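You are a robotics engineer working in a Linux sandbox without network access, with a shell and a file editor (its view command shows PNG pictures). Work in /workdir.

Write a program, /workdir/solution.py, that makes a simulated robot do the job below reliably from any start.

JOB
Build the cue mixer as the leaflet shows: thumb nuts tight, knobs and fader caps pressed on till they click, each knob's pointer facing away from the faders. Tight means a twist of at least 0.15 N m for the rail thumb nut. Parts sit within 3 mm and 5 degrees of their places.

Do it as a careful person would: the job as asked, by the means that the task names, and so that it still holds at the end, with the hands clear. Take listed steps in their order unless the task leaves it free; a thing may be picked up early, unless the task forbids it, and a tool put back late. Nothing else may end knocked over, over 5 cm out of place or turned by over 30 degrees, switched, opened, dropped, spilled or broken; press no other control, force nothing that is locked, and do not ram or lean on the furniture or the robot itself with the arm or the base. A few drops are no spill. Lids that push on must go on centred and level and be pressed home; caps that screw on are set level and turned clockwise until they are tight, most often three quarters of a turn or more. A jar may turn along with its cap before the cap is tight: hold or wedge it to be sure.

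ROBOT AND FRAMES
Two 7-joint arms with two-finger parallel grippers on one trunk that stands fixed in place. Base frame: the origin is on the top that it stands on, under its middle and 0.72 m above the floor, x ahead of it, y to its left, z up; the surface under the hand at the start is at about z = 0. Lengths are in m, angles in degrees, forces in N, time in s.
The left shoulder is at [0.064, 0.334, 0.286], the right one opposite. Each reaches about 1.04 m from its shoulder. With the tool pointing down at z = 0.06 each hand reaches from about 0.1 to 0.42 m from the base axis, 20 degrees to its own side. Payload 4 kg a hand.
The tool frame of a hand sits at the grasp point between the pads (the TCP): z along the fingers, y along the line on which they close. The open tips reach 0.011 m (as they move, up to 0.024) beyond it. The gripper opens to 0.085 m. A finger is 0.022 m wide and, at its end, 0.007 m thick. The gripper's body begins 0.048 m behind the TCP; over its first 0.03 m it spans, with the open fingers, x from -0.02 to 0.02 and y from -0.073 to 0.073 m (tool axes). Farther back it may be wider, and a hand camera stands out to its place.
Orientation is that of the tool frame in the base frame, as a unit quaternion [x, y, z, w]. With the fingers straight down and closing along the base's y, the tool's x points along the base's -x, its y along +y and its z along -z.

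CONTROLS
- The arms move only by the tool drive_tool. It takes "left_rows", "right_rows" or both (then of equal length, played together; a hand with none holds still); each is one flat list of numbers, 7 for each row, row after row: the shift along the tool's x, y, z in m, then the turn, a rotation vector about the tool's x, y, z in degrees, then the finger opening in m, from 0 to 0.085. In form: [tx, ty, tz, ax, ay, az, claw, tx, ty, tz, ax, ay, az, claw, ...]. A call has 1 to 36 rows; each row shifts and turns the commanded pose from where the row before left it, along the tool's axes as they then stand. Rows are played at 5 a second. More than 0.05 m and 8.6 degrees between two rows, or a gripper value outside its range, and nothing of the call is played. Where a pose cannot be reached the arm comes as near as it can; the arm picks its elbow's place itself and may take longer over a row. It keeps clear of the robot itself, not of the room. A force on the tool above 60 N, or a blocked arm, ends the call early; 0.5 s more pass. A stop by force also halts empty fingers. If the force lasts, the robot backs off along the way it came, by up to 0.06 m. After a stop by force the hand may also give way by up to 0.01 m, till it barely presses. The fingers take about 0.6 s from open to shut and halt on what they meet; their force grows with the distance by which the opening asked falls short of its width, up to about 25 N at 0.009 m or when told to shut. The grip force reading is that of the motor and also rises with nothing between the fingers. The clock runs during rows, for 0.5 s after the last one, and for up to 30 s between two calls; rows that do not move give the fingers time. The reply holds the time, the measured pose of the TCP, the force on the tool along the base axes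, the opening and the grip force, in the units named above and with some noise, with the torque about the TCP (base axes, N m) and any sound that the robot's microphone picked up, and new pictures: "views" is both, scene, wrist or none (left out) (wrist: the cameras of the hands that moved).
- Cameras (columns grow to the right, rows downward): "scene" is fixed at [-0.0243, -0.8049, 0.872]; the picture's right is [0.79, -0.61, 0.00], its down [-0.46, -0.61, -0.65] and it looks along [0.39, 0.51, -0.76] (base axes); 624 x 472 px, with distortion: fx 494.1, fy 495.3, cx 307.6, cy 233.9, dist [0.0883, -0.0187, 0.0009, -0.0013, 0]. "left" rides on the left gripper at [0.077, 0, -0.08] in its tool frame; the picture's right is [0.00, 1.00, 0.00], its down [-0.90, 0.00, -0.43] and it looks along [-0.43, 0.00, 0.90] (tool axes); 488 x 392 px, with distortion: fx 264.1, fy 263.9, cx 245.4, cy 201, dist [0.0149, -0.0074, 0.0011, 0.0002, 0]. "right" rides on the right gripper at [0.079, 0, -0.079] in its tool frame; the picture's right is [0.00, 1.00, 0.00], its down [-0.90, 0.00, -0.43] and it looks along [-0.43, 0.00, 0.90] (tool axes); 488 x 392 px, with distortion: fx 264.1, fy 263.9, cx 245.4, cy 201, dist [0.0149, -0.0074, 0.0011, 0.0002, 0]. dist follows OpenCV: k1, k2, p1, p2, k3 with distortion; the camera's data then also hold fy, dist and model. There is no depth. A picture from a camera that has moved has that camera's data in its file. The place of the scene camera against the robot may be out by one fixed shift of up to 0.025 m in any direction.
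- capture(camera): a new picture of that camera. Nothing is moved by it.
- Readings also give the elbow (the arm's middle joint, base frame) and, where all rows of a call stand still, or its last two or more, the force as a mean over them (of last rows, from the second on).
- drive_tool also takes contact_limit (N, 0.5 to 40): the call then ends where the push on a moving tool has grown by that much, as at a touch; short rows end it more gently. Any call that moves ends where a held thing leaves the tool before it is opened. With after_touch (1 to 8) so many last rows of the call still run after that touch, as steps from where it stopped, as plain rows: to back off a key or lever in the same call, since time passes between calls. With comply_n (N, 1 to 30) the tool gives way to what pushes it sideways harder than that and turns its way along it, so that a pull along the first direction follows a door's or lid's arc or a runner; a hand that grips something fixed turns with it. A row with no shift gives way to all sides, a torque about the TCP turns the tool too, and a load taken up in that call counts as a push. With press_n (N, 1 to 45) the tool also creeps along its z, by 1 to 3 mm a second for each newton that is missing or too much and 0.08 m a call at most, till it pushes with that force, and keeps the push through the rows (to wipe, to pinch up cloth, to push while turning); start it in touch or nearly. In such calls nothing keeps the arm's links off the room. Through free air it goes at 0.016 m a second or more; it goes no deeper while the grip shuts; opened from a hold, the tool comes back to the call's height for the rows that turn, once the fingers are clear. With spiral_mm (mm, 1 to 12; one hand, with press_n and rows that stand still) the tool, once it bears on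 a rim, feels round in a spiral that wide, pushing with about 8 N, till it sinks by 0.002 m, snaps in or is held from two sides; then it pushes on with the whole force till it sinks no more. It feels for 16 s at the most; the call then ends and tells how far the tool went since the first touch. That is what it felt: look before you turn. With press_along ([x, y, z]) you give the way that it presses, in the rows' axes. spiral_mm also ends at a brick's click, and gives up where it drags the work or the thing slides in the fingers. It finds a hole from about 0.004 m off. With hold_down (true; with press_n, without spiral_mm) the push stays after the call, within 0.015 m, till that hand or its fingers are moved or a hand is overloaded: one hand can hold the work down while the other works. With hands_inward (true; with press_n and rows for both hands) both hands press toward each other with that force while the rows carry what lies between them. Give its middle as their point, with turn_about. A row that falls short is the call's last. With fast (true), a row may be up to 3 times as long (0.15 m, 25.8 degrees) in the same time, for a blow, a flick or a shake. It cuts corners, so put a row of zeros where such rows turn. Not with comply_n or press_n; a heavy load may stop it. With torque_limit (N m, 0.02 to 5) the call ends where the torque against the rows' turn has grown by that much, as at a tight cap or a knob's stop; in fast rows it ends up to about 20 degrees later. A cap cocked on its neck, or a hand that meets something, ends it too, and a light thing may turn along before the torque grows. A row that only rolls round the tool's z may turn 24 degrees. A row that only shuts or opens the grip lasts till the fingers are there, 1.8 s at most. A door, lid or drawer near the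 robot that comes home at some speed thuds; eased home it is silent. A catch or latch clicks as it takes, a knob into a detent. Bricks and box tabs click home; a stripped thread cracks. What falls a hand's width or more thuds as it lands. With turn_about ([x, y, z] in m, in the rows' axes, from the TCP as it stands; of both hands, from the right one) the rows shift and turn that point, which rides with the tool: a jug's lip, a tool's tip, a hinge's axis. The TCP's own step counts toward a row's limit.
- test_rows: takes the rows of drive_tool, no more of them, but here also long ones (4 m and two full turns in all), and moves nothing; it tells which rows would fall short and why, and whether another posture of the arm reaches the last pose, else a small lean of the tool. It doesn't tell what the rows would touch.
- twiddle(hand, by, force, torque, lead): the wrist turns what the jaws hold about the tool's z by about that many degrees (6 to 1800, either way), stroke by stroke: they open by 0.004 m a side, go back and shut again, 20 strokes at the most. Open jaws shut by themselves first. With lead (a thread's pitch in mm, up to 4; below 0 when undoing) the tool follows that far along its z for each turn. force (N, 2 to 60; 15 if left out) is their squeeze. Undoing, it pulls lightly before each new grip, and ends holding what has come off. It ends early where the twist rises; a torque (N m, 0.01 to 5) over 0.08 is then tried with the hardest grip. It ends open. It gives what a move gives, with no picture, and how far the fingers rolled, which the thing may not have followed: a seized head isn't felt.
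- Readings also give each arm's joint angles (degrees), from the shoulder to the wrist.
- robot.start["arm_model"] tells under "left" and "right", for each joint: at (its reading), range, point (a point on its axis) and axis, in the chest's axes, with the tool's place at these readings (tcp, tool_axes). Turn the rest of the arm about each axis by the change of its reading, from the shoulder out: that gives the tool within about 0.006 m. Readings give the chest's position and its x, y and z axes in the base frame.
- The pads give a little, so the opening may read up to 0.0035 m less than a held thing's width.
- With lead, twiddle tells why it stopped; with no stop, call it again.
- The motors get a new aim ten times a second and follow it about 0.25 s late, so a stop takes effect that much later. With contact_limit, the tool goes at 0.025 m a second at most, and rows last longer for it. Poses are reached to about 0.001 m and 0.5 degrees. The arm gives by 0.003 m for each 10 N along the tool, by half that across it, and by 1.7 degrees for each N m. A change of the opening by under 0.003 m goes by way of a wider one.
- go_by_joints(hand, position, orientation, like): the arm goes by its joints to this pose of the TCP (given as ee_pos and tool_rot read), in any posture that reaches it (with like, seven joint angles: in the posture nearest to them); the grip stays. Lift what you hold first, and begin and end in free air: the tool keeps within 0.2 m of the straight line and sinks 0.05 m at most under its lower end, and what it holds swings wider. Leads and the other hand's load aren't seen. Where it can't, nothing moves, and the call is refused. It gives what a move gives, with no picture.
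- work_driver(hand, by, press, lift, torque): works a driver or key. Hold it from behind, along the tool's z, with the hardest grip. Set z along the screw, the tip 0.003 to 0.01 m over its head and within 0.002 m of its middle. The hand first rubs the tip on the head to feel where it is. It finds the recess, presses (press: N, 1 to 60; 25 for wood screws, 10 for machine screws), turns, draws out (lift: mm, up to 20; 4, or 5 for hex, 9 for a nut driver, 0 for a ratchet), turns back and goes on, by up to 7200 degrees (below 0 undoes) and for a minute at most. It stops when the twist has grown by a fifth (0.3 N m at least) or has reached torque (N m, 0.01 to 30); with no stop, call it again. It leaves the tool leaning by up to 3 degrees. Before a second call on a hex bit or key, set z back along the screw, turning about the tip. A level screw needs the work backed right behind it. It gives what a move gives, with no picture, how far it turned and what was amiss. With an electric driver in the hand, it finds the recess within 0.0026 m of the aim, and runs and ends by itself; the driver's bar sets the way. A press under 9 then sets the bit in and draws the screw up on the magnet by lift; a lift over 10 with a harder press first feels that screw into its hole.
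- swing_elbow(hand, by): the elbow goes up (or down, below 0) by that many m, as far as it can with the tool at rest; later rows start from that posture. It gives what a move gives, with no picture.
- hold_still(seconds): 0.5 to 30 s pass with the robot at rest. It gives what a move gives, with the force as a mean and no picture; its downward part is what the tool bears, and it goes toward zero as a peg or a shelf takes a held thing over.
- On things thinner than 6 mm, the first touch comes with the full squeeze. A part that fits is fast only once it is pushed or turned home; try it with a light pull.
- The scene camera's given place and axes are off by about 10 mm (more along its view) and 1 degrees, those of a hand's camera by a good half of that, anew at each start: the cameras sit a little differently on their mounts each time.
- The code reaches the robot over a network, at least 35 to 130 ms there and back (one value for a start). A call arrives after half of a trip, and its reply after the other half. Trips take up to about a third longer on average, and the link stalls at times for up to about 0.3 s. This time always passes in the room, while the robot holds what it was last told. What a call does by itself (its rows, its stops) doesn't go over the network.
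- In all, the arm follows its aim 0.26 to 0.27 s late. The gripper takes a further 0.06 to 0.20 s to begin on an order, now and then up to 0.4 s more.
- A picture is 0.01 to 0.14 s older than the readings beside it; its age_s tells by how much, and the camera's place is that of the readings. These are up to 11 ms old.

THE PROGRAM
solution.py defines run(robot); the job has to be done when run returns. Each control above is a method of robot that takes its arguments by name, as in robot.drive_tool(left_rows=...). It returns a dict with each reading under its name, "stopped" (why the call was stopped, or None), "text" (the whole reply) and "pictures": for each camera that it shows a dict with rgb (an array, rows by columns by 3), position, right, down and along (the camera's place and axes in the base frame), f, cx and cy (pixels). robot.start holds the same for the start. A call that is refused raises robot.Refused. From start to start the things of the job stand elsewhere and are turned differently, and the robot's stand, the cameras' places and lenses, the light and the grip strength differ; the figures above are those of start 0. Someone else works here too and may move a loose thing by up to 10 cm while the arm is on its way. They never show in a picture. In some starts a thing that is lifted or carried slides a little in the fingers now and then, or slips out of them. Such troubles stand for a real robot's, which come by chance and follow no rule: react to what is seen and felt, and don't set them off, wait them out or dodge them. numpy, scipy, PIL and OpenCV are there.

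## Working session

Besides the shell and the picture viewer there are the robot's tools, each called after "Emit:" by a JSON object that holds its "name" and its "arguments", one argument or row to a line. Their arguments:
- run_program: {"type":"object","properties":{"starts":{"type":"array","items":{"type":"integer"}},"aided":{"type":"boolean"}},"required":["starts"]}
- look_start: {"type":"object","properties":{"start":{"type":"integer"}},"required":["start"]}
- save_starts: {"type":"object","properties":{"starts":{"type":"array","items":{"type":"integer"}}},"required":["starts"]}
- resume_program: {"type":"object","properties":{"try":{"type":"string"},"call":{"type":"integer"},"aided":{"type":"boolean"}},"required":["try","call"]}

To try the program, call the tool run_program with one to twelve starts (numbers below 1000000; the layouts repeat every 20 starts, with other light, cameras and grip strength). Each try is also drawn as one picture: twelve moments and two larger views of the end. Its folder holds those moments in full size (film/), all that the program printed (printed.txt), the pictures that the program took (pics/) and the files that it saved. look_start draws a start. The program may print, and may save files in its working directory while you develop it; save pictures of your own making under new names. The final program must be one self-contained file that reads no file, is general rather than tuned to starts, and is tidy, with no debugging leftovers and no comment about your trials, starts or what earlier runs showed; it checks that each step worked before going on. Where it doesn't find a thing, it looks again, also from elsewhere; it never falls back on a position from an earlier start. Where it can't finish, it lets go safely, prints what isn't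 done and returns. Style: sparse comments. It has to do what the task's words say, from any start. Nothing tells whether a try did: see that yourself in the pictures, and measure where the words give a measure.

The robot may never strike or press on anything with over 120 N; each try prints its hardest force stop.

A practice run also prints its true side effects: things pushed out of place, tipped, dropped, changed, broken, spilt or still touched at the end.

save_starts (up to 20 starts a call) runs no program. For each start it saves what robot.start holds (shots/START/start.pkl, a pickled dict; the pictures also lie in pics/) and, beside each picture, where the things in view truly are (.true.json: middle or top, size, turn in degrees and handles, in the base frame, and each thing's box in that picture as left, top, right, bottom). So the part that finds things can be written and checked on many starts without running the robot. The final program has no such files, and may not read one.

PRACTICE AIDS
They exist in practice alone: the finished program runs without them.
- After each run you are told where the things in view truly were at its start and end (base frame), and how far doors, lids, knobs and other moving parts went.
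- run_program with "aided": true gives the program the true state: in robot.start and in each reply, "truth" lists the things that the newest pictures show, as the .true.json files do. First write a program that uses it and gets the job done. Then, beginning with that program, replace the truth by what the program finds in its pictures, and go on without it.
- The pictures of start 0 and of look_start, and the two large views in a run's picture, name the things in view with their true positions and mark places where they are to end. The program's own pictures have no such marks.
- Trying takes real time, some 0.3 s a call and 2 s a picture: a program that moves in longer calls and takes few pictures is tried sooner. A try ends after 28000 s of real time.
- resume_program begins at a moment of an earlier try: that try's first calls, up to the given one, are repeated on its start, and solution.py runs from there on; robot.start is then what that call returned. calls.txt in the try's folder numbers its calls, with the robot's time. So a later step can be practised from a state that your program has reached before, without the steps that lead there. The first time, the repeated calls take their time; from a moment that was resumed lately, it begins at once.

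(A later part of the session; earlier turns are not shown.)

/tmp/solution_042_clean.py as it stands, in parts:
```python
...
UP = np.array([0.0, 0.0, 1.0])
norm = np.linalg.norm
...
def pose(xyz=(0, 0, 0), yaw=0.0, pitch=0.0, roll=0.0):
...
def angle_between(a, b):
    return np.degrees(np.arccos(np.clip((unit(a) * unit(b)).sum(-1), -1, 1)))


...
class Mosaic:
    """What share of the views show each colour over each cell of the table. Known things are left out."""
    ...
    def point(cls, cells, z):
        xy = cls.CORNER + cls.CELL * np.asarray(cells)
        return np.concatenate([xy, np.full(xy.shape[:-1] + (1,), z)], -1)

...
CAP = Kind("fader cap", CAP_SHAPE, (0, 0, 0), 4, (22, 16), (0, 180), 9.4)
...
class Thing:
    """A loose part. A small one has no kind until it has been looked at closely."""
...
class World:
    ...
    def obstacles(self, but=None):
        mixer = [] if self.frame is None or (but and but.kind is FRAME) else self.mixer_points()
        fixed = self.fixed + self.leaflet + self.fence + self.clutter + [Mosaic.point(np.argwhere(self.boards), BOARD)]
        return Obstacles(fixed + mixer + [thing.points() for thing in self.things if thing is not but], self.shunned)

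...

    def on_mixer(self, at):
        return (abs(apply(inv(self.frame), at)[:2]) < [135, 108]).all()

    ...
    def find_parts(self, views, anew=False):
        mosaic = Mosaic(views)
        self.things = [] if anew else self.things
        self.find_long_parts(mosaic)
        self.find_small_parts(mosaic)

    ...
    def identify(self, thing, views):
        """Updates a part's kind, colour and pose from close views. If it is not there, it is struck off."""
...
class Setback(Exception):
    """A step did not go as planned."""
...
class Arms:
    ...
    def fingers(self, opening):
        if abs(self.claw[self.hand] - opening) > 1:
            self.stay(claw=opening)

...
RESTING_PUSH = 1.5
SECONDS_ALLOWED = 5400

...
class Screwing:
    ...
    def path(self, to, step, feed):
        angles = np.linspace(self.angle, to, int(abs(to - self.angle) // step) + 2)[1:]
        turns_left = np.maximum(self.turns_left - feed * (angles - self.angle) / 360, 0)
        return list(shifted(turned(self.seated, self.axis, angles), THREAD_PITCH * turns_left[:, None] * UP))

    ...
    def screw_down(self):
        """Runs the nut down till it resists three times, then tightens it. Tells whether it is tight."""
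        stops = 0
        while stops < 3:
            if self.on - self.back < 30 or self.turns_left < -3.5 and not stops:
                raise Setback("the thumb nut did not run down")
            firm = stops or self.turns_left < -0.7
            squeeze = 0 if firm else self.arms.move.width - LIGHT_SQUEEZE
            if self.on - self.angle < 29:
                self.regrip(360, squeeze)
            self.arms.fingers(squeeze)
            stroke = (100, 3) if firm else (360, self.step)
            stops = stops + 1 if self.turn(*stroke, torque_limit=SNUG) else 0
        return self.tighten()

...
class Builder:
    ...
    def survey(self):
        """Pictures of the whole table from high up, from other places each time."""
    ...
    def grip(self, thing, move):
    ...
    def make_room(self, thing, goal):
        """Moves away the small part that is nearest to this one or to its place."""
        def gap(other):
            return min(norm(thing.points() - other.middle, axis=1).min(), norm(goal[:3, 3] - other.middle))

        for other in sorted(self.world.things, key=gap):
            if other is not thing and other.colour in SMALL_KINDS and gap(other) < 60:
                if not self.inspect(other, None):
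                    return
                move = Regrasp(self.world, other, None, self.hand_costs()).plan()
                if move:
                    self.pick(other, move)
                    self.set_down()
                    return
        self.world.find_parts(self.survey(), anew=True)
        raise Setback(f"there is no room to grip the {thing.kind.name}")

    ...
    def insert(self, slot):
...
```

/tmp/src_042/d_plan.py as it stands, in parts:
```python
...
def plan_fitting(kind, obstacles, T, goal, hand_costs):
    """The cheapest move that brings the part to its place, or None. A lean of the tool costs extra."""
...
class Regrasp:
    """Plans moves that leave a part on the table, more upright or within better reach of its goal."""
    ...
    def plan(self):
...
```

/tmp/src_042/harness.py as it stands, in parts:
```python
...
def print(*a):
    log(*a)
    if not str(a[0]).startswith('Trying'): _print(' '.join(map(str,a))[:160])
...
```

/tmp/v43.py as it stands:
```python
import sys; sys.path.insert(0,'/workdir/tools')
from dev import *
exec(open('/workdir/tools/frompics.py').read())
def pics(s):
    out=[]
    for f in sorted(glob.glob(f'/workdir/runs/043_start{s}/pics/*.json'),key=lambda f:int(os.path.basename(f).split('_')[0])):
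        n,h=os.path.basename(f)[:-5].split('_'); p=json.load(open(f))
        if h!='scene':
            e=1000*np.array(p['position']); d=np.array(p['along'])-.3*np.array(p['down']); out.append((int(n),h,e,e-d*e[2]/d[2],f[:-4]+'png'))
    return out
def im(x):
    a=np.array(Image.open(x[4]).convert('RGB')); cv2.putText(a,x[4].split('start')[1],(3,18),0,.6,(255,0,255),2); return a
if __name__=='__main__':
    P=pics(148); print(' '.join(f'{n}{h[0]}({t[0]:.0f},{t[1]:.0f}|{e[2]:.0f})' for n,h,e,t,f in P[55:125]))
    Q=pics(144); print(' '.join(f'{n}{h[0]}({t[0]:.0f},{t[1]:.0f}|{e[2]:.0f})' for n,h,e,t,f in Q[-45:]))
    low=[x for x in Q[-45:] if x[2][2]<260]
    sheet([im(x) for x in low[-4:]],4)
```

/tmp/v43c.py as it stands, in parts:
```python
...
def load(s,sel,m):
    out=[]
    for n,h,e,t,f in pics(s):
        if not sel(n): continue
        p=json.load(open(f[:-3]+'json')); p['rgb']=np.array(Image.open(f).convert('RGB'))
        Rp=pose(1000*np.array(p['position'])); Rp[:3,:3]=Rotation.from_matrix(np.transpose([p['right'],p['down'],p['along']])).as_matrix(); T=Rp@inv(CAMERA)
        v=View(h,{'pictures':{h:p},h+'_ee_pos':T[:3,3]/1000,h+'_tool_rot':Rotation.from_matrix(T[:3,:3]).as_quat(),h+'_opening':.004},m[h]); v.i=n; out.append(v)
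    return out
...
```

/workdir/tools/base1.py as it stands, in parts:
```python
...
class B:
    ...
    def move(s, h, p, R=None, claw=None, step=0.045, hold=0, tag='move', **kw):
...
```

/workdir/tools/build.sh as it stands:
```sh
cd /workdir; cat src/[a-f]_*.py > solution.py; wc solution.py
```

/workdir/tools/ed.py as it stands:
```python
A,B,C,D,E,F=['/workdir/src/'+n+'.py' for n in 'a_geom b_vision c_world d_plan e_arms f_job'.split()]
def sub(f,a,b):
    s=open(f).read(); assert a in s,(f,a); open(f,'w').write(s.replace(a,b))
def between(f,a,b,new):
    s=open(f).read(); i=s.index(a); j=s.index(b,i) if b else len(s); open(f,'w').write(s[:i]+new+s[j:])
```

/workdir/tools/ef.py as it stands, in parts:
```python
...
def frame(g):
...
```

View /tmp/o.png

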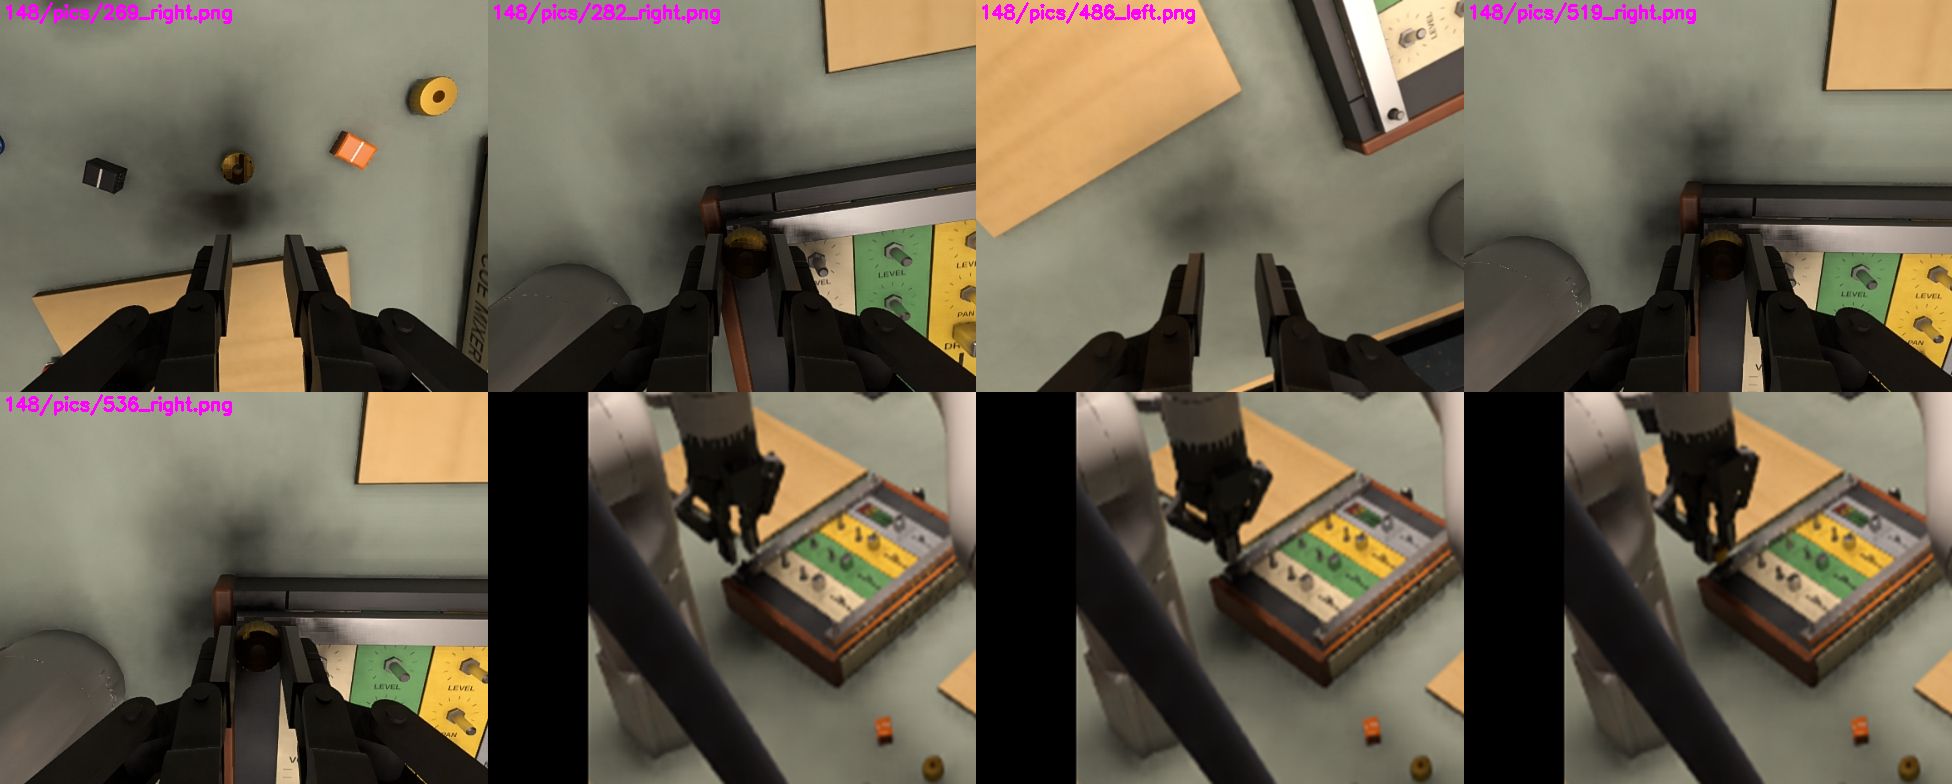

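```bash
cd /workdir && for r in 243,262 483,518; do sed -n "${r}p" runs/043_start148/calls.txt | awk '{printf "%s:%.1f%s ",$1,$2-p,substr($4,1,1); p=$2}'; echo; done; grep -h -B1 "screw_down" runs/0{34,38,41}*/log.txt | grep push | awk '{print $3,$5,$7}' | sort -k2,2n -k3,3n | uniq -c | awk '{printf "%sx(%s c%s h%s) ",$1,substr($2,1,1),$3,$4}'; echo; grep -h "push False" runs/0{34,38,41}*/log.txt | head; cat > /tmp/t144.py <<'E'
import sys; sys.path.insert(0,'/workdir/tools')
from dev import *
W=World(); W.boards,W.clutter,W.leaflet,W.fence,W.table,W.top,W.frame,T=pickle.load(open('/tmp/w144.pkl','rb'))
for x in W.slots[:17]: x.done=True
t=Thing(CAP,'blue',T); W.things=[t]; g=W.frame@W.slots[17].T; c=dict(left=0,right=0); B=W.boards
for name,b in (('same',B),('+1',ndimage.binary_dilation(B)),('-1',ndimage.binary_erosion(B))):
    W.boards=b; m=plan_fitting(CAP,W.obstacles(t),T,g,c); r=None if m else Regrasp(W,t,g,c).plan(); print(name,m and (m.cost,180-angle_between(m.grip[:3,2],UP),m.opening),r and r.cost)
E
python3 /tmp/t144.py; sed -n 1,58p src/d_plan.py
```

```text
243:686.5d 244:2.5d 245:2.6d 246:1.3d 247:2.3d 248:2.6d 249:1.5d 250:2.2d 251:2.9d 252:1.4d 253:2.3d 254:2.8d 255:1.5d 256:2.2d 257:2.7d 258:1.5d 259:2.2d 260:2.6d 261:1.3d 262:2.3d 
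483:1263.8d 484:1.8d 485:2.8d 486:2.0d 487:2.4d 488:3.1d 489:1.3d 490:2.5d 491:3.5d 492:2.0d 493:2.5d 494:2.8d 495:1.5d 496:2.5d 497:2.8d 498:1.5d 499:2.4d 500:3.1d 501:2.2d 502:2.5d 503:2.8d 504:2.3d 505:2.5d 506:3.2d 507:1.4d 508:2.5d 509:3.3d 510:1.3d 511:2.5d 512:3.9d 513:1.5d 514:2.4d 515:3.1d 516:1.4d 517:2.5d 518:3.8d 
1x(T c2 h4.6) 2x(T c2 h4.8) 1x(T c2 h4.9) 2x(T c2 h5.0) 9x(T c2 h5.1) 5x(T c2 h5.2) 3x(T c2 h5.3) 11x(T c2 h5.4) 8x(T c2 h5.5) 9x(T c2 h5.6) 6x(T c2 h5.7) 6x(T c2 h5.8) 4x(T c2 h5.9) 6x(T c2 h6.0) 1x(T c2 h6.1) 8x(T c2 h6.2) 6x(T c2 h6.3) 3x(T c2 h6.4) 2x(T c2 h6.5) 7x(T c2 h6.6) 4x(T c2 h6.7) 2x(T c2 h6.8) 2x(T c2 h6.9) 2x(T c2 h7.0) 1x(T c4 h5.4) 1x(T c4 h5.5) 1x(T c4 h5.6) 2x(T c4 h6.0) 1x(T c4 h6.1) 1x(T c4 h6.2) 2x(T c4 h6.3) 1x(T c4 h6.4) 2x(T c4 h6.5) 1x(T c4 h6.6) 1x(T c4 h6.7) 1x(T c4 h6.9) 2x(T c4 h7.3) 1x(T c4 h7.5) 1x(T c4 h7.6) 1x(T c4 h7.9) 
[342] push False calls 4 h 8.5
[318] push False calls 4 h 8.1
[257] push False calls 4 h 8.7
same (np.float64(5.45546620895845), np.float64(7.999999999999972), np.float64(34.0)) None
+1 (np.float64(6.7116658346346485), np.float64(14.999999999999972), np.float64(34.0)) None
-1 (np.float64(1.9822383525369818), np.float64(0.0), np.float64(34.0)) None


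# ---------------------------------------------------------------- planning

CARRY_HEIGHT = 78.0
LOOK_OPENING = 20.0
CAMERA = pose((78, 0, -79.5), pitch=-25.5) @ pose(yaw=90)


class Move:
    """One pick and place. grip is the tool's pose in the part's frame, target the part's pose at the end."""

    def __init__(self, hand, grip, width, opening, target, release, cost):
        self.hand, self.grip, self.width, self.opening = hand, grip, width, opening
        self.target, self.release, self.cost, self.square = target, release, cost, True


def grips(kind, up_now, up_after, leans):
    """Tool poses in the part's frame that keep the fingertips off the ground at both ends, with widths and costs."""
    spins = azimuth(up_now) + np.arange(0, 360, 15) if kind.round else np.arange(0, 360, 90)
    spin, lean, short = grid(spins, leans, [0, 2.5, 5]).T
    across_x = (spin // 90 % 2).astype(int)
    width = np.array(kind.widths, float)[across_x]
    G = downward(kind.hold, spin, lean)
    G[:, :3, 3] += (kind.depth - short)[:, None] * G[:, :3, 2]
    floors = [(up, (kind.shape.solid @ up).min()) for up in (up_now, up_after)] + [(UP, 6.7)] * (kind is STRIP)
    for up, floor in floors:
        lowest = G[:, :3, 3] @ up - 11 * abs(G[:, :3, 0] @ up) - (width / 2 + 12) * abs(G[:, :3, 1] @ up)
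        G[:, :3, 3] += np.maximum(floor + 1.9 - lowest, 0)[:, None] * up
    aside, off_centre, depth = np.einsum("ni,nij->jn", G[:, :3, 3] - kind.hold, G[:, :3, :3])
    G[:, :3, 3] -= off_centre[:, None] * G[:, :3, 1] + 24.2 * G[:, :3, 2]
    cost = 0.3 * (kind.depth - depth) + 0.05 * abs(aside) + 0.4 * across_x * (kind is STRIP)
    keep = (depth > -2.6) & (abs(aside) < 8) & (G[:, 2, 2] < (0.05 if kind is STRIP else 2))
    for up, floor in floors[:2]:
        headroom = (lowest_corners(gripper_boxes(30)[ONE_SIDE], up @ G[:, :3, :3]) - 2 * BULK_MARGINS).min(1)
        keep &= (G[:, :3, 3] @ up + headroom > floor + 1) & (G[:, :3, 2] @ up < -0.3)
    return G[keep], width[keep], cost[keep]


def rough_grips(kind, T):
    """Like grips, but across a small part any way round: good enough to get it out of a tight spot."""
    X = apply(T, kind.shape.solid)
    yaw, lean, aside = grid(np.arange(0, 360, 15), [-20, 0, 20], [-7, -4, 0, 4, 7]).T
    G = downward(T[:3, 3] + aside[:, None] * heading(yaw), yaw, lean)
    G[:, 2, 3] = np.maximum(T[2, 3] - 4, X[:, 2].min() + 2.2 + 0.19 * abs(lean))
    G[:, :3, 3] -= 24.2 * G[:, :3, 2]
    width = np.ptp(X @ G[:, :3, 1].T, axis=0)
    return inv(T) @ G, width, 0.1 * abs(aside) + 0.2 * width


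def above(T, rise):
    """T raised without moving along the line on which the fingers close."""
    across = T[..., :3, 1]
    return shifted(T, rise * unit(UP - across * across[..., 2:]))


def rise_to_carry(kind, T):
    return max(CARRY_HEIGHT - apply(T, kind.shape.solid)[:, 2].min(), 28.0)
```

```bash
cd /workdir && sed -n "218,243p" runs/043_start148/calls.txt | awk '{printf "%s:%.1f%s ",$1,$2-p,substr($4,1,1); p=$2}'; echo; cat >> /tmp/v43c.py <<'E'
if s=='144':
    W.racks=[]; W.frame=pose([309,312,0],-87); g=W.frame@W.slots[17].T
    W.find_parts(load(s,lambda n:1620<n<1653,m),anew=True); print([(u.colour,u.middle) for u in W.things])
    t=next(u for u in W.things if u.colour=='blue'); print(W.identify(t,load(s,lambda n:1660<n<1666,m)),t.T); B=W.boards
    for k in (0,1,2,3):
        W.boards=ndimage.binary_dilation(B,iterations=k) if k else B
        mv=plan_fitting(CAP,W.obstacles(t),t.T,g,c); r=Regrasp(W,t,g,c).plan(); print(k,mv and mv.cost,r and (r.cost,r.square),bool(plan_fitting(CAP,W.obstacles(t),g,g,c)))
E
python3 /tmp/v43c.py 144 & python3 - <<'E'
import sys,pickle,re,numpy as np
for run in ('041_start116','041_start114','041_start117','041_start128'):
    L=open(f'/workdir/runs/{run}/log.txt').read(); a=[int(x) for x in re.findall(r'\[(\d+)\] screw_down',L)]; b=[int(x) for x in re.findall(r'\[(\d+)\] tight',L)]
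    f=open(f'/workdir/runs/{run}/rec.pkl','rb'); light=[]; firm=[]
    for i in range(b[-1]+1):
        n,kw,r,t=pickle.load(f)
        if any(x<i<=y for x,y in zip(a,b)):
            h='left' if 'left_rows' in kw else 'right'; c=kw[h+'_rows'][-1]*1000
            if c<18: (light if c>1 else firm).append(r[h+'_opening']*1000)
    print(run,round(min(light),1),round(min(firm),1))
E
wait
```

```text
218:638.2g 219:0.9d 220:3.8g 221:0.8d 222:3.1g 223:2.9g 224:1.8g 225:0.9d 226:2.6g 227:0.9d 228:4.3g 229:0.9d 230:2.0g 231:3.9d 232:1.0d 233:2.0d 234:1.5g 235:2.2g 236:2.4g 237:1.4d 238:1.2d 239:0.9d 240:0.9d 241:1.9d 242:2.8d 243:1.3d 
041_start116 21.3 21.3
041_start114 21.2 21.3
041_start117 21.2 21.3
041_start128 21.2 21.4
16 [309.71 312.33] -86.87691141427938 {'left': (array([ 1.12, -0.88, -9.2 ,  0.42, -0.34, -0.48]), array([-0.,  0., -0.])), 'right': (array([-3.82,  0.08, -8.33, -0.52, -0.12, -0.09]), array([ 0., -0.,  0.]))}
True [310.57 136.38   7.  ] 97.87010649691373
board max y 124.0 clutter 587.373720980081
<dev.Move object at 0x7f8df08fe660> <dev.Move object at 0x7f8df0893d90>
[('blue', array([308., 136.,   9.])), ('black', array([ 340., -132.,    9.])), ('orange', array([476., 288.,   9.])), ('black', array([704., 628.,   9.]))]
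True [[ -0.14  -0.99  -0.   310.57]
 [  0.99  -0.14   0.   136.38]
 [ -0.    -0.     1.     7.  ]
 [  0.     0.     0.     1.  ]]
0 5.454686519070265 (np.float64(2.305487821494433), True) True
1 6.710785796772865 (np.float64(2.385621334066794), True) True
2 9.85940104607727 (np.float64(7.381647166726934), False) True
3 None None True
```

```bash
cd /workdir && cat > /tmp/e3.py <<'E'
exec(open('/workdir/tools/ed.py').read())
sub(F,'SECONDS_ALLOWED = 5400','SECONDS_ALLOWED = 3300')
sub(C,'''    def on_mixer(self, at):''','''    def trim_boards(self, at):
        """Takes back the boards' mapped edges round a spot, where they may reach too far."""
        cells = np.argwhere(self.boards & ~ndimage.binary_erosion(self.boards, iterations=2))
        self.boards[tuple(cells[norm(Mosaic.point(cells, at[2]) - at, axis=1) < 60].T)] = False

    def on_mixer(self, at):''')
sub(F,'''        self.world.find_parts(self.survey(), anew=True)
        raise Setback(f"there is no room''','''        self.world.trim_boards(thing.middle)
        self.world.find_parts(self.survey(), anew=True)
        raise Setback(f"there is no room''')
sub(F,'''            self.arms.fingers(squeeze)
            stroke =''','''            self.arms.fingers(squeeze)
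            if self.arms.opening < self.arms.move.width - 4:
                raise Setback("the thumb nut came off its stud")
            stroke =''')
E
python3 /tmp/e3.py && bash tools/build.sh && python3 tools/unused.py; cat >> /tmp/t144.py <<'E'
W.boards=ndimage.binary_dilation(B,iterations=5)
for k in range(4):
    m=plan_fitting(CAP,W.obstacles(t),T,g,c); print(k,m and m.cost,W.boards.sum()); W.trim_boards(t.middle)
W.trim_boards(np.array([0,900,5.])); W.boards[:]=False; W.trim_boards(t.middle); print('ok')
E
python3 /tmp/t144.py | tail -5 & python3 tools/smoke.py 027_start65 70 2>&1 | tail -1; wait; diff solution.py /tmp/solution_042_clean.py
```

```text
  2151  13128 106529 solution.py
longest 130
0 None 9245
1 None 9185
2 6.7116658346346485 9125
3 1.9822383525369818 9066
ok
smoke ok
953,957d952
<     def trim_boards(self, at):
<         """Takes back the boards' mapped edges round a spot, where they may reach too far."""
<         cells = np.argwhere(self.boards & ~ndimage.binary_erosion(self.boards, iterations=2))
<         self.boards[tuple(cells[norm(Mosaic.point(cells, at[2]) - at, axis=1) < 60].T)] = False
< 
1648c1643
< SECONDS_ALLOWED = 3300
---
> SECONDS_ALLOWED = 5400
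1698,1699d1692
<             if self.arms.opening < self.arms.move.width - 4:
<                 raise Setback("the thumb nut came off its stud")
1953d1945
<         self.world.trim_boards(thing.middle)
```

Emit:
{"name": "run_program", "arguments": {
  "starts": [180,181,182,183,184,185,186,187,188,189],
  "aided": false
}}

```text
start 180: the program ran to its end; ended at 2200 s after 774 calls; force stops 0; side effects: none; picture: runs/044_start180/film.png
truly, at the start (base frame, m): mixer frame middle [0.533, -0.091, 0.03], turned -79.0 degrees; vocal strip middle [0.248, -0.058, 0.022], turned 1.0 degrees; guitar strip middle [0.346, 0.391, 0.027], turned 14.0 degrees; drum strip middle [0.319, 0.159, 0.031], turned -91.0 degrees; master strip middle [0.37, 0.244, 0.031], turned -90.0 degrees; clamp rail middle [0.434, -0.405, 0.021], turned -90.0 degrees; clamp rail middle [0.474, -0.405, 0.021], turned -90.0 degrees; rail thumb nut middle [0.205, -0.522, 0.008], turned -59.0 degrees; rail thumb nut middle [0.242, -0.594, 0.008], turned -49.0 degrees; rail thumb nut middle [0.359, -0.432, 0.017], turned 103.0 degrees; rail thumb nut middle [0.193, -0.462, 0.008], turned -55.0 degrees; vocal knob middle [0.52, -0.277, 0.009], turned -90.0 degrees; guitar knob middle [0.319, -0.12, 0.009], turned 49.0 degrees; drum knob middle [0.159, -0.361, 0.009], turned -49.0 degrees; vocal knob middle [0.322, -0.302, 0.018], turned -25.0 degrees; guitar knob middle [0.143, -0.263, 0.009], turned -107.0 degrees
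truly, at the end (base frame, m): mixer frame middle [0.533, -0.09, 0.03], turned -79.0 degrees; vocal strip middle [0.52, -0.026, 0.034], turned -79.0 degrees; guitar strip middle [0.529, -0.069, 0.034], turned -79.0 degrees; drum strip middle [0.537, -0.112, 0.034], turned -80.0 degrees; master strip middle [0.545, -0.155, 0.034], turned -80.0 degrees; clamp rail middle [0.452, -0.106, 0.045], turned -79.0 degrees; clamp rail middle [0.613, -0.076, 0.045], turned -80.0 degrees; rail thumb nut middle [0.632, -0.178, 0.057], turned -53.0 degrees; rail thumb nut middle [0.471, -0.208, 0.057], turned -7.0 degrees; rail thumb nut middle [0.594, 0.027, 0.057], turned 142.0 degrees; rail thumb nut middle [0.433, -0.003, 0.057], turned 15.0 degrees; vocal knob middle [0.576, -0.016, 0.052], turned -79.0 degrees; guitar knob middle [0.585, -0.059, 0.052], turned -78.0 degrees; drum knob middle [0.593, -0.102, 0.052], turned -78.0 degrees; vocal knob middle [0.542, -0.022, 0.052], turned -80.0 degrees; guitar knob middle [0.551, -0.065, 0.052], turned -80.0 degrees
Trying again: the grip missed the part
The mixer is built.

start 181: the program ran to its end; ended at 1852 s after 750 calls; force stops 0; side effects: none; picture: runs/044_start181/film.png
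truly, at the start (base frame, m): mixer frame middle [0.352, -0.207, 0.03], turned -42.0 degrees; vocal strip middle [0.208, 0.032, 0.031], turned -45.0 degrees; guitar strip middle [0.04, 0.176, 0.027], turned -114.0 degrees; drum strip middle [0.256, -0.016, 0.031], turned -45.0 degrees; master strip middle [0.16, 0.081, 0.031], turned -45.0 degrees; clamp rail middle [0.664, -0.333, 0.021], turned -45.0 degrees; clamp rail middle [0.692, -0.305, 0.021], turned -45.0 degrees; rail thumb nut middle [0.497, -0.547, 0.008], turned 19.0 degrees; rail thumb nut middle [0.527, -0.468, 0.011], turned 128.0 degrees; rail thumb nut middle [0.454, -0.477, 0.008], turned 5.0 degrees; rail thumb nut middle [0.565, -0.411, 0.017], turned -77.0 degrees; vocal knob middle [0.565, -0.204, 0.009], turned -111.0 degrees; guitar knob middle [0.521, -0.397, 0.018], turned -133.0 degrees; drum knob middle [0.515, -0.282, 0.009], turned -144.0 degrees; vocal knob middle [0.539, -0.118, 0.009], turned 37.0 degrees; guitar knob middle [0.562, -0.566, 0.009], turned 81.0 degrees
truly, at the end (base frame, m): mixer frame middle [0.351, -0.207, 0.03], turned -42.0 degrees; vocal strip middle [0.302, -0.164, 0.034], turned -42.0 degrees; guitar strip middle [0.334, -0.193, 0.034], turned -42.0 degrees; drum strip middle [0.367, -0.222, 0.034], turned -42.0 degrees; master strip middle [0.4, -0.252, 0.034], turned -42.0 degrees; clamp rail middle [0.406, -0.146, 0.045], turned -42.0 degrees; clamp rail middle [0.295, -0.268, 0.045], turned -42.0 degrees; rail thumb nut middle [0.483, -0.216, 0.057], turned 32.0 degrees; rail thumb nut middle [0.373, -0.338, 0.057], turned 171.0 degrees; rail thumb nut middle [0.328, -0.077, 0.057], turned 46.0 degrees; rail thumb nut middle [0.218, -0.199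, 0.057], turned -38.0 degrees; vocal knob middle [0.317, -0.147, 0.052], turned -41.0 degrees; guitar knob middle [0.349, -0.176, 0.052], turned -43.0 degrees; drum knob middle [0.381, -0.206, 0.052], turned -41.0 degrees; vocal knob middle [0.34, -0.121, 0.052], turned -41.0 degrees; guitar knob middle [0.373, -0.15, 0.052], turned -42.0 degrees
The mixer is built.

start 182: the program ran to its end; ended at 2391 s after 908 calls; force stops 0; side effects: none; picture: runs/044_start182/film.png
truly, at the start (base frame, m): mixer frame middle [0.31, -0.336, 0.03], turned 0.0 degrees; vocal strip middle [0.37, -0.024, 0.031], turned -90.0 degrees; guitar strip middle [0.282, 0.218, 0.022], turned 141.0 degrees; drum strip middle [0.589, -0.284, 0.022], turned 114.0 degrees; master strip middle [0.294, -0.119, 0.031], turned -76.0 degrees; clamp rail middle [0.434, -0.605, 0.021], turned -90.0 degrees; clamp rail middle [0.474, -0.605, 0.021], turned -90.0 degrees; rail thumb nut middle [0.242, -0.467, 0.008], turned 80.0 degrees; rail thumb nut middle [0.335, -0.834, 0.008], turned -89.0 degrees; rail thumb nut middle [0.141, -0.749, 0.008], turned -54.0 degrees; rail thumb nut middle [0.323, -0.746, 0.008], turned -92.0 degrees; vocal knob middle [0.286, -0.641, 0.018], turned 100.0 degrees; guitar knob middle [0.179, -0.588, 0.009], turned -40.0 degrees; drum knob middle [0.327, -0.454, 0.009], turned 16.0 degrees; vocal knob middle [0.287, -0.496, 0.018], turned -146.0 degrees; guitar knob middle [0.515, -0.381, 0.009], turned -77.0 degrees
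truly, at the end (base frame, m): mixer frame middle [0.309, -0.336, 0.03], turned -1.0 degrees; vocal strip middle [0.243, -0.336, 0.034], turned -1.0 degrees; guitar strip middle [0.288, -0.336, 0.034], turned -1.0 degrees; drum strip middle [0.331, -0.336, 0.034], turned -1.0 degrees; master strip middle [0.376, -0.337, 0.034], turned -1.0 degrees; clamp rail middle [0.31, -0.255, 0.045], turned -1.0 degrees; clamp rail middle [0.309, -0.419, 0.045], turned -1.0 degrees; rail thumb nut middle [0.206, -0.253, 0.057], turned 32.0 degrees; rail thumb nut middle [0.413, -0.419, 0.057], turned -69.0 degrees; rail thumb nut middle [0.414, -0.255, 0.057], turned 12.0 degrees; rail thumb nut middle [0.205, -0.417, 0.057], turned -68.0 degrees; vocal knob middle [0.244, -0.314, 0.052], turned -1.0 degrees; guitar knob middle [0.288, -0.314, 0.052], turned 1.0 degrees; drum knob middle [0.331, -0.314, 0.052], turned -1.0 degrees; vocal knob middle [0.244, -0.279, 0.052], turned 1.0 degrees; guitar knob middle [0.288, -0.279, 0.052], turned 0.0 degrees
Trying again: the grip missed the part
Trying again: the thumb nut is askew in the fingers
Trying again: the fingers did not get down to the part
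The mixer is built.

start 183: the program ran to its end; ended at 1899 s after 761 calls; force stops 0; side effects: none; picture: runs/044_start183/film.png
truly, at the start (base frame, m): mixer frame middle [0.212, -0.022, 0.03], turned -5.0 degrees; vocal strip middle [0.37, 0.276, 0.031], turned -90.0 degrees; guitar strip middle [0.324, 0.474, 0.028], turned -123.0 degrees; drum strip middle [0.37, 0.208, 0.031], turned -90.0 degrees; master strip middle [0.37, 0.344, 0.031], turned -90.0 degrees; clamp rail middle [0.434, -0.305, 0.021], turned -90.0 degrees; clamp rail middle [0.474, -0.305, 0.021], turned -90.0 degrees; rail thumb nut middle [0.256, -0.51, 0.008], turned 52.0 degrees; rail thumb nut middle [0.257, -0.443, 0.01], turned -170.0 degrees; rail thumb nut middle [0.53, 0.028, 0.008], turned -5.0 degrees; rail thumb nut middle [0.208, -0.317, 0.008], turned 5.0 degrees; vocal knob middle [0.32, -0.179, 0.018], turned 35.0 degrees; guitar knob middle [0.279, -0.384, 0.018], turned 102.0 degrees; drum knob middle [0.552, 0.082, 0.009], turned -147.0 degrees; vocal knob middle [0.469, 0.008, 0.009], turned 170.0 degrees; guitar knob middle [0.596, -0.027, 0.009], turned -46.0 degrees
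truly, at the end (base frame, m): mixer frame middle [0.212, -0.022, 0.03], turned -6.0 degrees; vocal strip middle [0.146, -0.015, 0.034], turned -6.0 degrees; guitar strip middle [0.189, -0.019, 0.034], turned -6.0 degrees; drum strip middle [0.234, -0.024, 0.034], turned -6.0 degrees; master strip middle [0.278, -0.029, 0.034], turned -6.0 degrees; clamp rail middle [0.22, 0.06, 0.045], turned -6.0 degrees; clamp rail middle [0.204, -0.103, 0.045], turned -6.0 degrees; rail thumb nut middle [0.307, -0.113, 0.057], turned 112.0 degrees; rail thumb nut middle [0.1, -0.093, 0.057], turned 20.0 degrees; rail thumb nut middle [0.323, 0.05, 0.057], turned -32.0 degrees; rail thumb nut middle [0.116, 0.07, 0.057], turned -12.0 degrees; vocal knob middle [0.148, 0.007, 0.052], turned -5.0 degrees; guitar knob middle [0.192, 0.002, 0.052], turned -6.0 degrees; drum knob middle [0.236, -0.002, 0.052], turned -6.0 degrees; vocal knob middle [0.152, 0.042, 0.052], turned -5.0 degrees; guitar knob middle [0.195, 0.037, 0.052], turned -6.0 degrees
Trying again: the fader cap slipped out
The mixer is built.

start 184: the program ran to its end; ended at 2272 s after 946 calls; force stops 0; side effects: none; picture: runs/044_start184/film.png
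truly, at the start (base frame, m): mixer frame middle [0.31, 0.312, 0.03], turned -87.0 degrees; vocal strip middle [0.351, 0.609, 0.031], turned -79.0 degrees; guitar strip middle [0.428, 0.755, 0.031], turned 70.0 degrees; drum strip middle [0.329, 0.529, 0.031], turned 92.0 degrees; master strip middle [0.544, 0.5, 0.022], turned -32.0 degrees; clamp rail middle [0.434, -0.005, 0.021], turned -90.0 degrees; clamp rail middle [0.474, -0.005, 0.021], turned -90.0 degrees; rail thumb nut middle [0.388, 0.143, 0.008], turned 130.0 degrees; rail thumb nut middle [0.339, -0.192, 0.008], turned 70.0 degrees; rail thumb nut middle [0.144, 0.047, 0.008], turned -70.0 degrees; rail thumb nut middle [0.256, 0.142, 0.011], turned 4.0 degrees; vocal knob middle [0.452, 0.214, 0.009], turned -85.0 degrees; guitar knob middle [0.273, -0.101, 0.018], turned -76.0 degrees; drum knob middle [0.346, -0.06, 0.018], turned -153.0 degrees; vocal knob middle [0.246, -0.162, 0.009], turned -35.0 degrees; guitar knob middle [0.61, 0.24, 0.009], turned 174.0 degrees
truly, at the end (base frame, m): mixer frame middle [0.309, 0.312, 0.03], turned -87.0 degrees; vocal strip middle [0.306, 0.379, 0.034], turned -87.0 degrees; guitar strip middle [0.308, 0.335, 0.034], turned -87.0 degrees; drum strip middle [0.311, 0.29, 0.034], turned -87.0 degrees; master strip middle [0.313, 0.246, 0.034], turned -87.0 degrees; clamp rail middle [0.391, 0.317, 0.045], turned -87.0 degrees; clamp rail middle [0.228, 0.308, 0.045], turned -87.0 degrees; rail thumb nut middle [0.221, 0.411, 0.057], turned -91.0 degrees; rail thumb nut middle [0.397, 0.213, 0.057], turned 79.0 degrees; rail thumb nut middle [0.385, 0.421, 0.057], turned 8.0 degrees; rail thumb nut middle [0.233, 0.204, 0.057], turned -174.0 degrees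; vocal knob middle [0.363, 0.382, 0.052], turned -87.0 degrees; guitar knob middle [0.33, 0.336, 0.052], turned -86.0 degrees; drum knob middle [0.333, 0.291, 0.052], turned -86.0 degrees; vocal knob middle [0.328, 0.38, 0.052], turned -87.0 degrees; guitar knob middle [0.365, 0.338, 0.052], turned -86.0 degrees
Trying again: there is no room to grip the fader cap
Trying again: there is no room to grip the fader cap
The mixer is built.

start 185: the program ran to its end; ended at 2174 s after 825 calls; force stops 1, the hardest at 64 N; side effects: none; picture: runs/044_start185/film.png
truly, at the start (base frame, m): mixer frame middle [0.243, 0.317, 0.03], turned 79.0 degrees; vocal strip middle [0.252, 0.633, 0.029], turned -73.0 degrees; guitar strip middle [0.371, 0.794, 0.027], turned 7.0 degrees; drum strip middle [0.37, 0.508, 0.031], turned -90.0 degrees; master strip middle [0.469, 0.65, 0.031], turned -80.0 degrees; clamp rail middle [0.434, -0.005, 0.021], turned -90.0 degrees; clamp rail middle [0.474, -0.005, 0.021], turned -90.0 degrees; rail thumb nut middle [0.427, 0.183, 0.008], turned 95.0 degrees; rail thumb nut middle [0.289, -0.091, 0.017], turned -175.0 degrees; rail thumb nut middle [0.313, -0.222, 0.008], turned 60.0 degrees; rail thumb nut middle [0.21, 0.126, 0.008], turned -113.0 degrees; vocal knob middle [0.541, 0.183, 0.009], turned -126.0 degrees; guitar knob middle [0.527, 0.287, 0.009], turned -142.0 degrees; drum knob middle [0.45, 0.432, 0.009], turned -74.0 degrees; vocal knob middle [0.499, 0.19, 0.009], turned 111.0 degrees; guitar knob middle [0.196, -0.028, 0.009], turned 81.0 degrees
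truly, at the end (base frame, m): mixer frame middle [0.286, 0.317, 0.03], turned 80.0 degrees; vocal strip middle [0.273, 0.253, 0.034], turned 80.0 degrees; guitar strip middle [0.281, 0.296, 0.034], turned 80.0 degrees; drum strip middle [0.289, 0.34, 0.034], turned 80.0 degrees; master strip middle [0.297, 0.383, 0.034], turned 80.0 degrees; clamp rail middle [0.205, 0.332, 0.045], turned -100.0 degrees; clamp rail middle [0.366, 0.303, 0.045], turned -100.0 degrees; rail thumb nut middle [0.348, 0.2, 0.057], turned 72.0 degrees; rail thumb nut middle [0.224, 0.435, 0.057], turned -150.0 degrees; rail thumb nut middle [0.385, 0.405, 0.057], turned 111.0 degrees; rail thumb nut middle [0.186, 0.23, 0.057], turned -142.0 degrees; vocal knob middle [0.217, 0.263, 0.052], turned 80.0 degrees; guitar knob middle [0.26, 0.3, 0.052], turned 78.0 degrees; drum knob middle [0.233, 0.35, 0.052], turned 81.0 degrees; vocal knob middle [0.252, 0.257, 0.052], turned 79.0 degrees; guitar knob middle [0.225, 0.306, 0.052], turned 79.0 degrees
Trying again: the grip missed the part
The mixer is built.

start 186: the program ran to its end; ended at 1791 s after 712 calls; force stops 0; side effects: none; picture: runs/044_start186/film.png
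truly, at the start (base frame, m): mixer frame middle [0.43, 0.33, 0.03], turned 178.0 degrees; vocal strip middle [0.37, 0.576, 0.031], turned -90.0 degrees; guitar strip middle [0.257, 0.785, 0.022], turned 164.0 degrees; drum strip middle [0.37, 0.508, 0.031], turned -90.0 degrees; master strip middle [0.37, 0.644, 0.031], turned -90.0 degrees; clamp rail middle [0.434, -0.005, 0.021], turned -90.0 degrees; clamp rail middle [0.474, -0.005, 0.021], turned -90.0 degrees; rail thumb nut middle [0.557, 0.174, 0.008], turned -6.0 degrees; rail thumb nut middle [0.595, 0.27, 0.008], turned -170.0 degrees; rail thumb nut middle [0.312, 0.195, 0.008], turned -177.0 degrees; rail thumb nut middle [0.41, -0.196, 0.008], turned -9.0 degrees; vocal knob middle [0.158, 0.061, 0.009], turned 57.0 degrees; guitar knob middle [0.147, 0.228, 0.009], turned 63.0 degrees; drum knob middle [0.427, 0.175, 0.009], turned 10.0 degrees; vocal knob middle [0.276, -0.041, 0.018], turned 142.0 degrees; guitar knob middle [0.237, 0.134, 0.009], turned 146.0 degrees
truly, at the end (base frame, m): mixer frame middle [0.429, 0.33, 0.03], turned 178.0 degrees; vocal strip middle [0.496, 0.327, 0.034], turned 178.0 degrees; guitar strip middle [0.451, 0.33, 0.034], turned 178.0 degrees; drum strip middle [0.408, 0.332, 0.034], turned 178.0 degrees; master strip middle [0.363, 0.333, 0.034], turned 178.0 degrees; clamp rail middle [0.427, 0.249, 0.045], turned -2.0 degrees; clamp rail middle [0.433, 0.412, 0.045], turned -2.0 degrees; rail thumb nut middle [0.53, 0.244, 0.057], turned -6.0 degrees; rail thumb nut middle [0.322, 0.252, 0.057], turned 148.0 degrees; rail thumb nut middle [0.536, 0.408, 0.057], turned -146.0 degrees; rail thumb nut middle [0.328, 0.416, 0.057], turned 25.0 degrees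; vocal knob middle [0.493, 0.27, 0.052], turned 179.0 degrees; guitar knob middle [0.449, 0.273, 0.052], turned 178.0 degrees; drum knob middle [0.405, 0.275, 0.052], turned 177.0 degrees; vocal knob middle [0.495, 0.305, 0.052], turned 177.0 degrees; guitar knob middle [0.45, 0.308, 0.052], turned 178.0 degrees
The mixer is built.

start 187: the program ran to its end; ended at 1861 s after 738 calls; force stops 0; side effects: none; picture: runs/044_start187/film.png
truly, at the start (base frame, m): mixer frame middle [0.319, 0.318, 0.03], turned -91.0 degrees; vocal strip middle [0.37, 0.604, 0.031], turned -76.0 degrees; guitar strip middle [0.267, 0.718, 0.031], turned 104.0 degrees; drum strip middle [0.386, 0.538, 0.031], turned -76.0 degrees; master strip middle [0.354, 0.67, 0.031], turned -76.0 degrees; clamp rail middle [0.428, -0.008, 0.021], turned -90.0 degrees; clamp rail middle [0.468, -0.008, 0.021], turned -90.0 degrees; rail thumb nut middle [0.559, 0.203, 0.008], turned -30.0 degrees; rail thumb nut middle [0.465, -0.173, 0.008], turned 67.0 degrees; rail thumb nut middle [0.291, -0.048, 0.017], turned 153.0 degrees; rail thumb nut middle [0.178, -0.01, 0.008], turned -5.0 degrees; vocal knob middle [0.212, 0.138, 0.009], turned -110.0 degrees; guitar knob middle [0.567, 0.138, 0.009], turned 77.0 degrees; drum knob middle [0.293, 0.138, 0.009], turned -6.0 degrees; vocal knob middle [0.281, -0.103, 0.018], turned -90.0 degrees; guitar knob middle [0.222, -0.214, 0.009], turned 22.0 degrees
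truly, at the end (base frame, m): mixer frame middle [0.319, 0.317, 0.03], turned -91.0 degrees; vocal strip middle [0.319, 0.384, 0.034], turned -91.0 degrees; guitar strip middle [0.318, 0.34, 0.034], turned -91.0 degrees; drum strip middle [0.318, 0.296, 0.034], turned -91.0 degrees; master strip middle [0.318, 0.251, 0.034], turned -91.0 degrees; clamp rail middle [0.4, 0.316, 0.045], turned -91.0 degrees; clamp rail middle [0.237, 0.318, 0.045], turned -91.0 degrees; rail thumb nut middle [0.402, 0.42, 0.057], turned -20.0 degrees; rail thumb nut middle [0.235, 0.215, 0.057], turned -5.0 degrees; rail thumb nut middle [0.238, 0.423, 0.057], turned -140.0 degrees; rail thumb nut middle [0.399, 0.212, 0.057], turned 27.0 degrees; vocal knob middle [0.376, 0.383, 0.052], turned -91.0 degrees; guitar knob middle [0.375, 0.339, 0.052], turned -92.0 degrees; drum knob middle [0.375, 0.295, 0.052], turned -90.0 degrees; vocal knob middle [0.341, 0.383, 0.052], turned -90.0 degrees; guitar knob middle [0.34, 0.34, 0.052], turned -91.0 degrees
The mixer is built.

start 188: the program ran to its end; ended at 2088 s after 879 calls; force stops 0; side effects: none; picture: runs/044_start188/film.png
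truly, at the start (base frame, m): mixer frame middle [0.266, 0.316, 0.03], turned -1.0 degrees; vocal strip middle [0.252, 0.561, 0.029], turned -72.0 degrees; guitar strip middle [0.34, 0.757, 0.03], turned 128.0 degrees; drum strip middle [0.56, 0.46, 0.022], turned 19.0 degrees; master strip middle [0.37, 0.644, 0.031], turned -90.0 degrees; clamp rail middle [0.434, -0.005, 0.021], turned -90.0 degrees; clamp rail middle [0.474, -0.005, 0.021], turned -90.0 degrees; rail thumb nut middle [0.152, 0.177, 0.008], turned 12.0 degrees; rail thumb nut middle [0.248, -0.232, 0.008], turned -33.0 degrees; rail thumb nut middle [0.418, 0.168, 0.008], turned 159.0 degrees; rail thumb nut middle [0.173, 0.054, 0.008], turned 98.0 degrees; vocal knob middle [0.332, -0.145, 0.009], turned -180.0 degrees; guitar knob middle [0.531, 0.289, 0.009], turned 52.0 degrees; drum knob middle [0.503, 0.162, 0.009], turned -42.0 degrees; vocal knob middle [0.38, -0.183, 0.009], turned -160.0 degrees; guitar knob middle [0.128, -0.111, 0.009], turned -95.0 degrees
truly, at the end (base frame, m): mixer frame middle [0.31, 0.317, 0.03], turned 0.0 degrees; vocal strip middle [0.243, 0.318, 0.034], turned 0.0 degrees; guitar strip middle [0.287, 0.317, 0.034], turned 0.0 degrees; drum strip middle [0.331, 0.316, 0.034], turned 0.0 degrees; master strip middle [0.375, 0.316, 0.034], turned 0.0 degrees; clamp rail middle [0.31, 0.398, 0.045], turned 0.0 degrees; clamp rail middle [0.309, 0.235, 0.045], turned 0.0 degrees; rail thumb nut middle [0.205, 0.236, 0.057], turned -9.0 degrees; rail thumb nut middle [0.414, 0.398, 0.057], turned 39.0 degrees; rail thumb nut middle [0.206, 0.4, 0.057], turned -178.0 degrees; rail thumb nut middle [0.413, 0.234, 0.057], turned 140.0 degrees; vocal knob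 middle [0.244, 0.375, 0.052], turned 1.0 degrees; guitar knob middle [0.288, 0.374, 0.052], turned -1.0 degrees; drum knob middle [0.331, 0.338, 0.052], turned 0.0 degrees; vocal knob middle [0.243, 0.34, 0.052], turned 0.0 degrees; guitar knob middle [0.287, 0.339, 0.052], turned 1.0 degrees
The mixer is built.

start 189: the program ran to its end; ended at 1996 s after 733 calls; force stops 0; side effects: none; picture: runs/044_start189/film.png
truly, at the start (base frame, m): mixer frame middle [0.418, -0.285, 0.03], turned 177.0 degrees; vocal strip middle [0.281, -0.03, 0.031], turned 68.0 degrees; guitar strip middle [0.562, -0.07, 0.022], turned 26.0 degrees; drum strip middle [0.304, -0.142, 0.026], turned 89.0 degrees; master strip middle [0.388, 0.234, 0.022], turned -78.0 degrees; clamp rail middle [0.434, -0.605, 0.021], turned -90.0 degrees; clamp rail middle [0.474, -0.605, 0.021], turned -90.0 degrees; rail thumb nut middle [0.131, -0.42, 0.008], turned 98.0 degrees; rail thumb nut middle [0.197, -0.421, 0.008], turned 60.0 degrees; rail thumb nut middle [0.327, -0.446, 0.008], turned -107.0 degrees; rail thumb nut middle [0.208, -0.672, 0.008], turned -113.0 degrees; vocal knob middle [0.288, -0.601, 0.018], turned 133.0 degrees; guitar knob middle [0.3, -0.654, 0.018], turned 5.0 degrees; drum knob middle [0.256, -0.842, 0.009], turned -143.0 degrees; vocal knob middle [0.353, -0.772, 0.009], turned -12.0 degrees; guitar knob middle [0.518, -0.466, 0.009], turned 38.0 degrees
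truly, at the end (base frame, m): mixer frame middle [0.417, -0.285, 0.03], turned 177.0 degrees; vocal strip middle [0.483, -0.288, 0.034], turned 177.0 degrees; guitar strip middle [0.439, -0.286, 0.034], turned 178.0 degrees; drum strip middle [0.395, -0.284, 0.034], turned 177.0 degrees; master strip middle [0.352, -0.282, 0.034], turned 177.0 degrees; clamp rail middle [0.414, -0.367, 0.045], turned -3.0 degrees; clamp rail middle [0.421, -0.203, 0.045], turned -3.0 degrees; rail thumb nut middle [0.31, -0.362, 0.057], turned 111.0 degrees; rail thumb nut middle [0.525, -0.208, 0.057], turned 72.0 degrees; rail thumb nut middle [0.517, -0.372, 0.057], turned -105.0 degrees; rail thumb nut middle [0.317, -0.198, 0.057], turned -52.0 degrees; vocal knob middle [0.482, -0.31, 0.052], turned 178.0 degrees; guitar knob middle [0.438, -0.308, 0.052], turned 178.0 degrees; drum knob middle [0.394, -0.306, 0.052], turned 178.0 degrees; vocal knob middle [0.48, -0.345, 0.052], turned 178.0 degrees; guitar knob middle [0.437, -0.343, 0.052], turned 178.0 degrees
The mixer is built.
```

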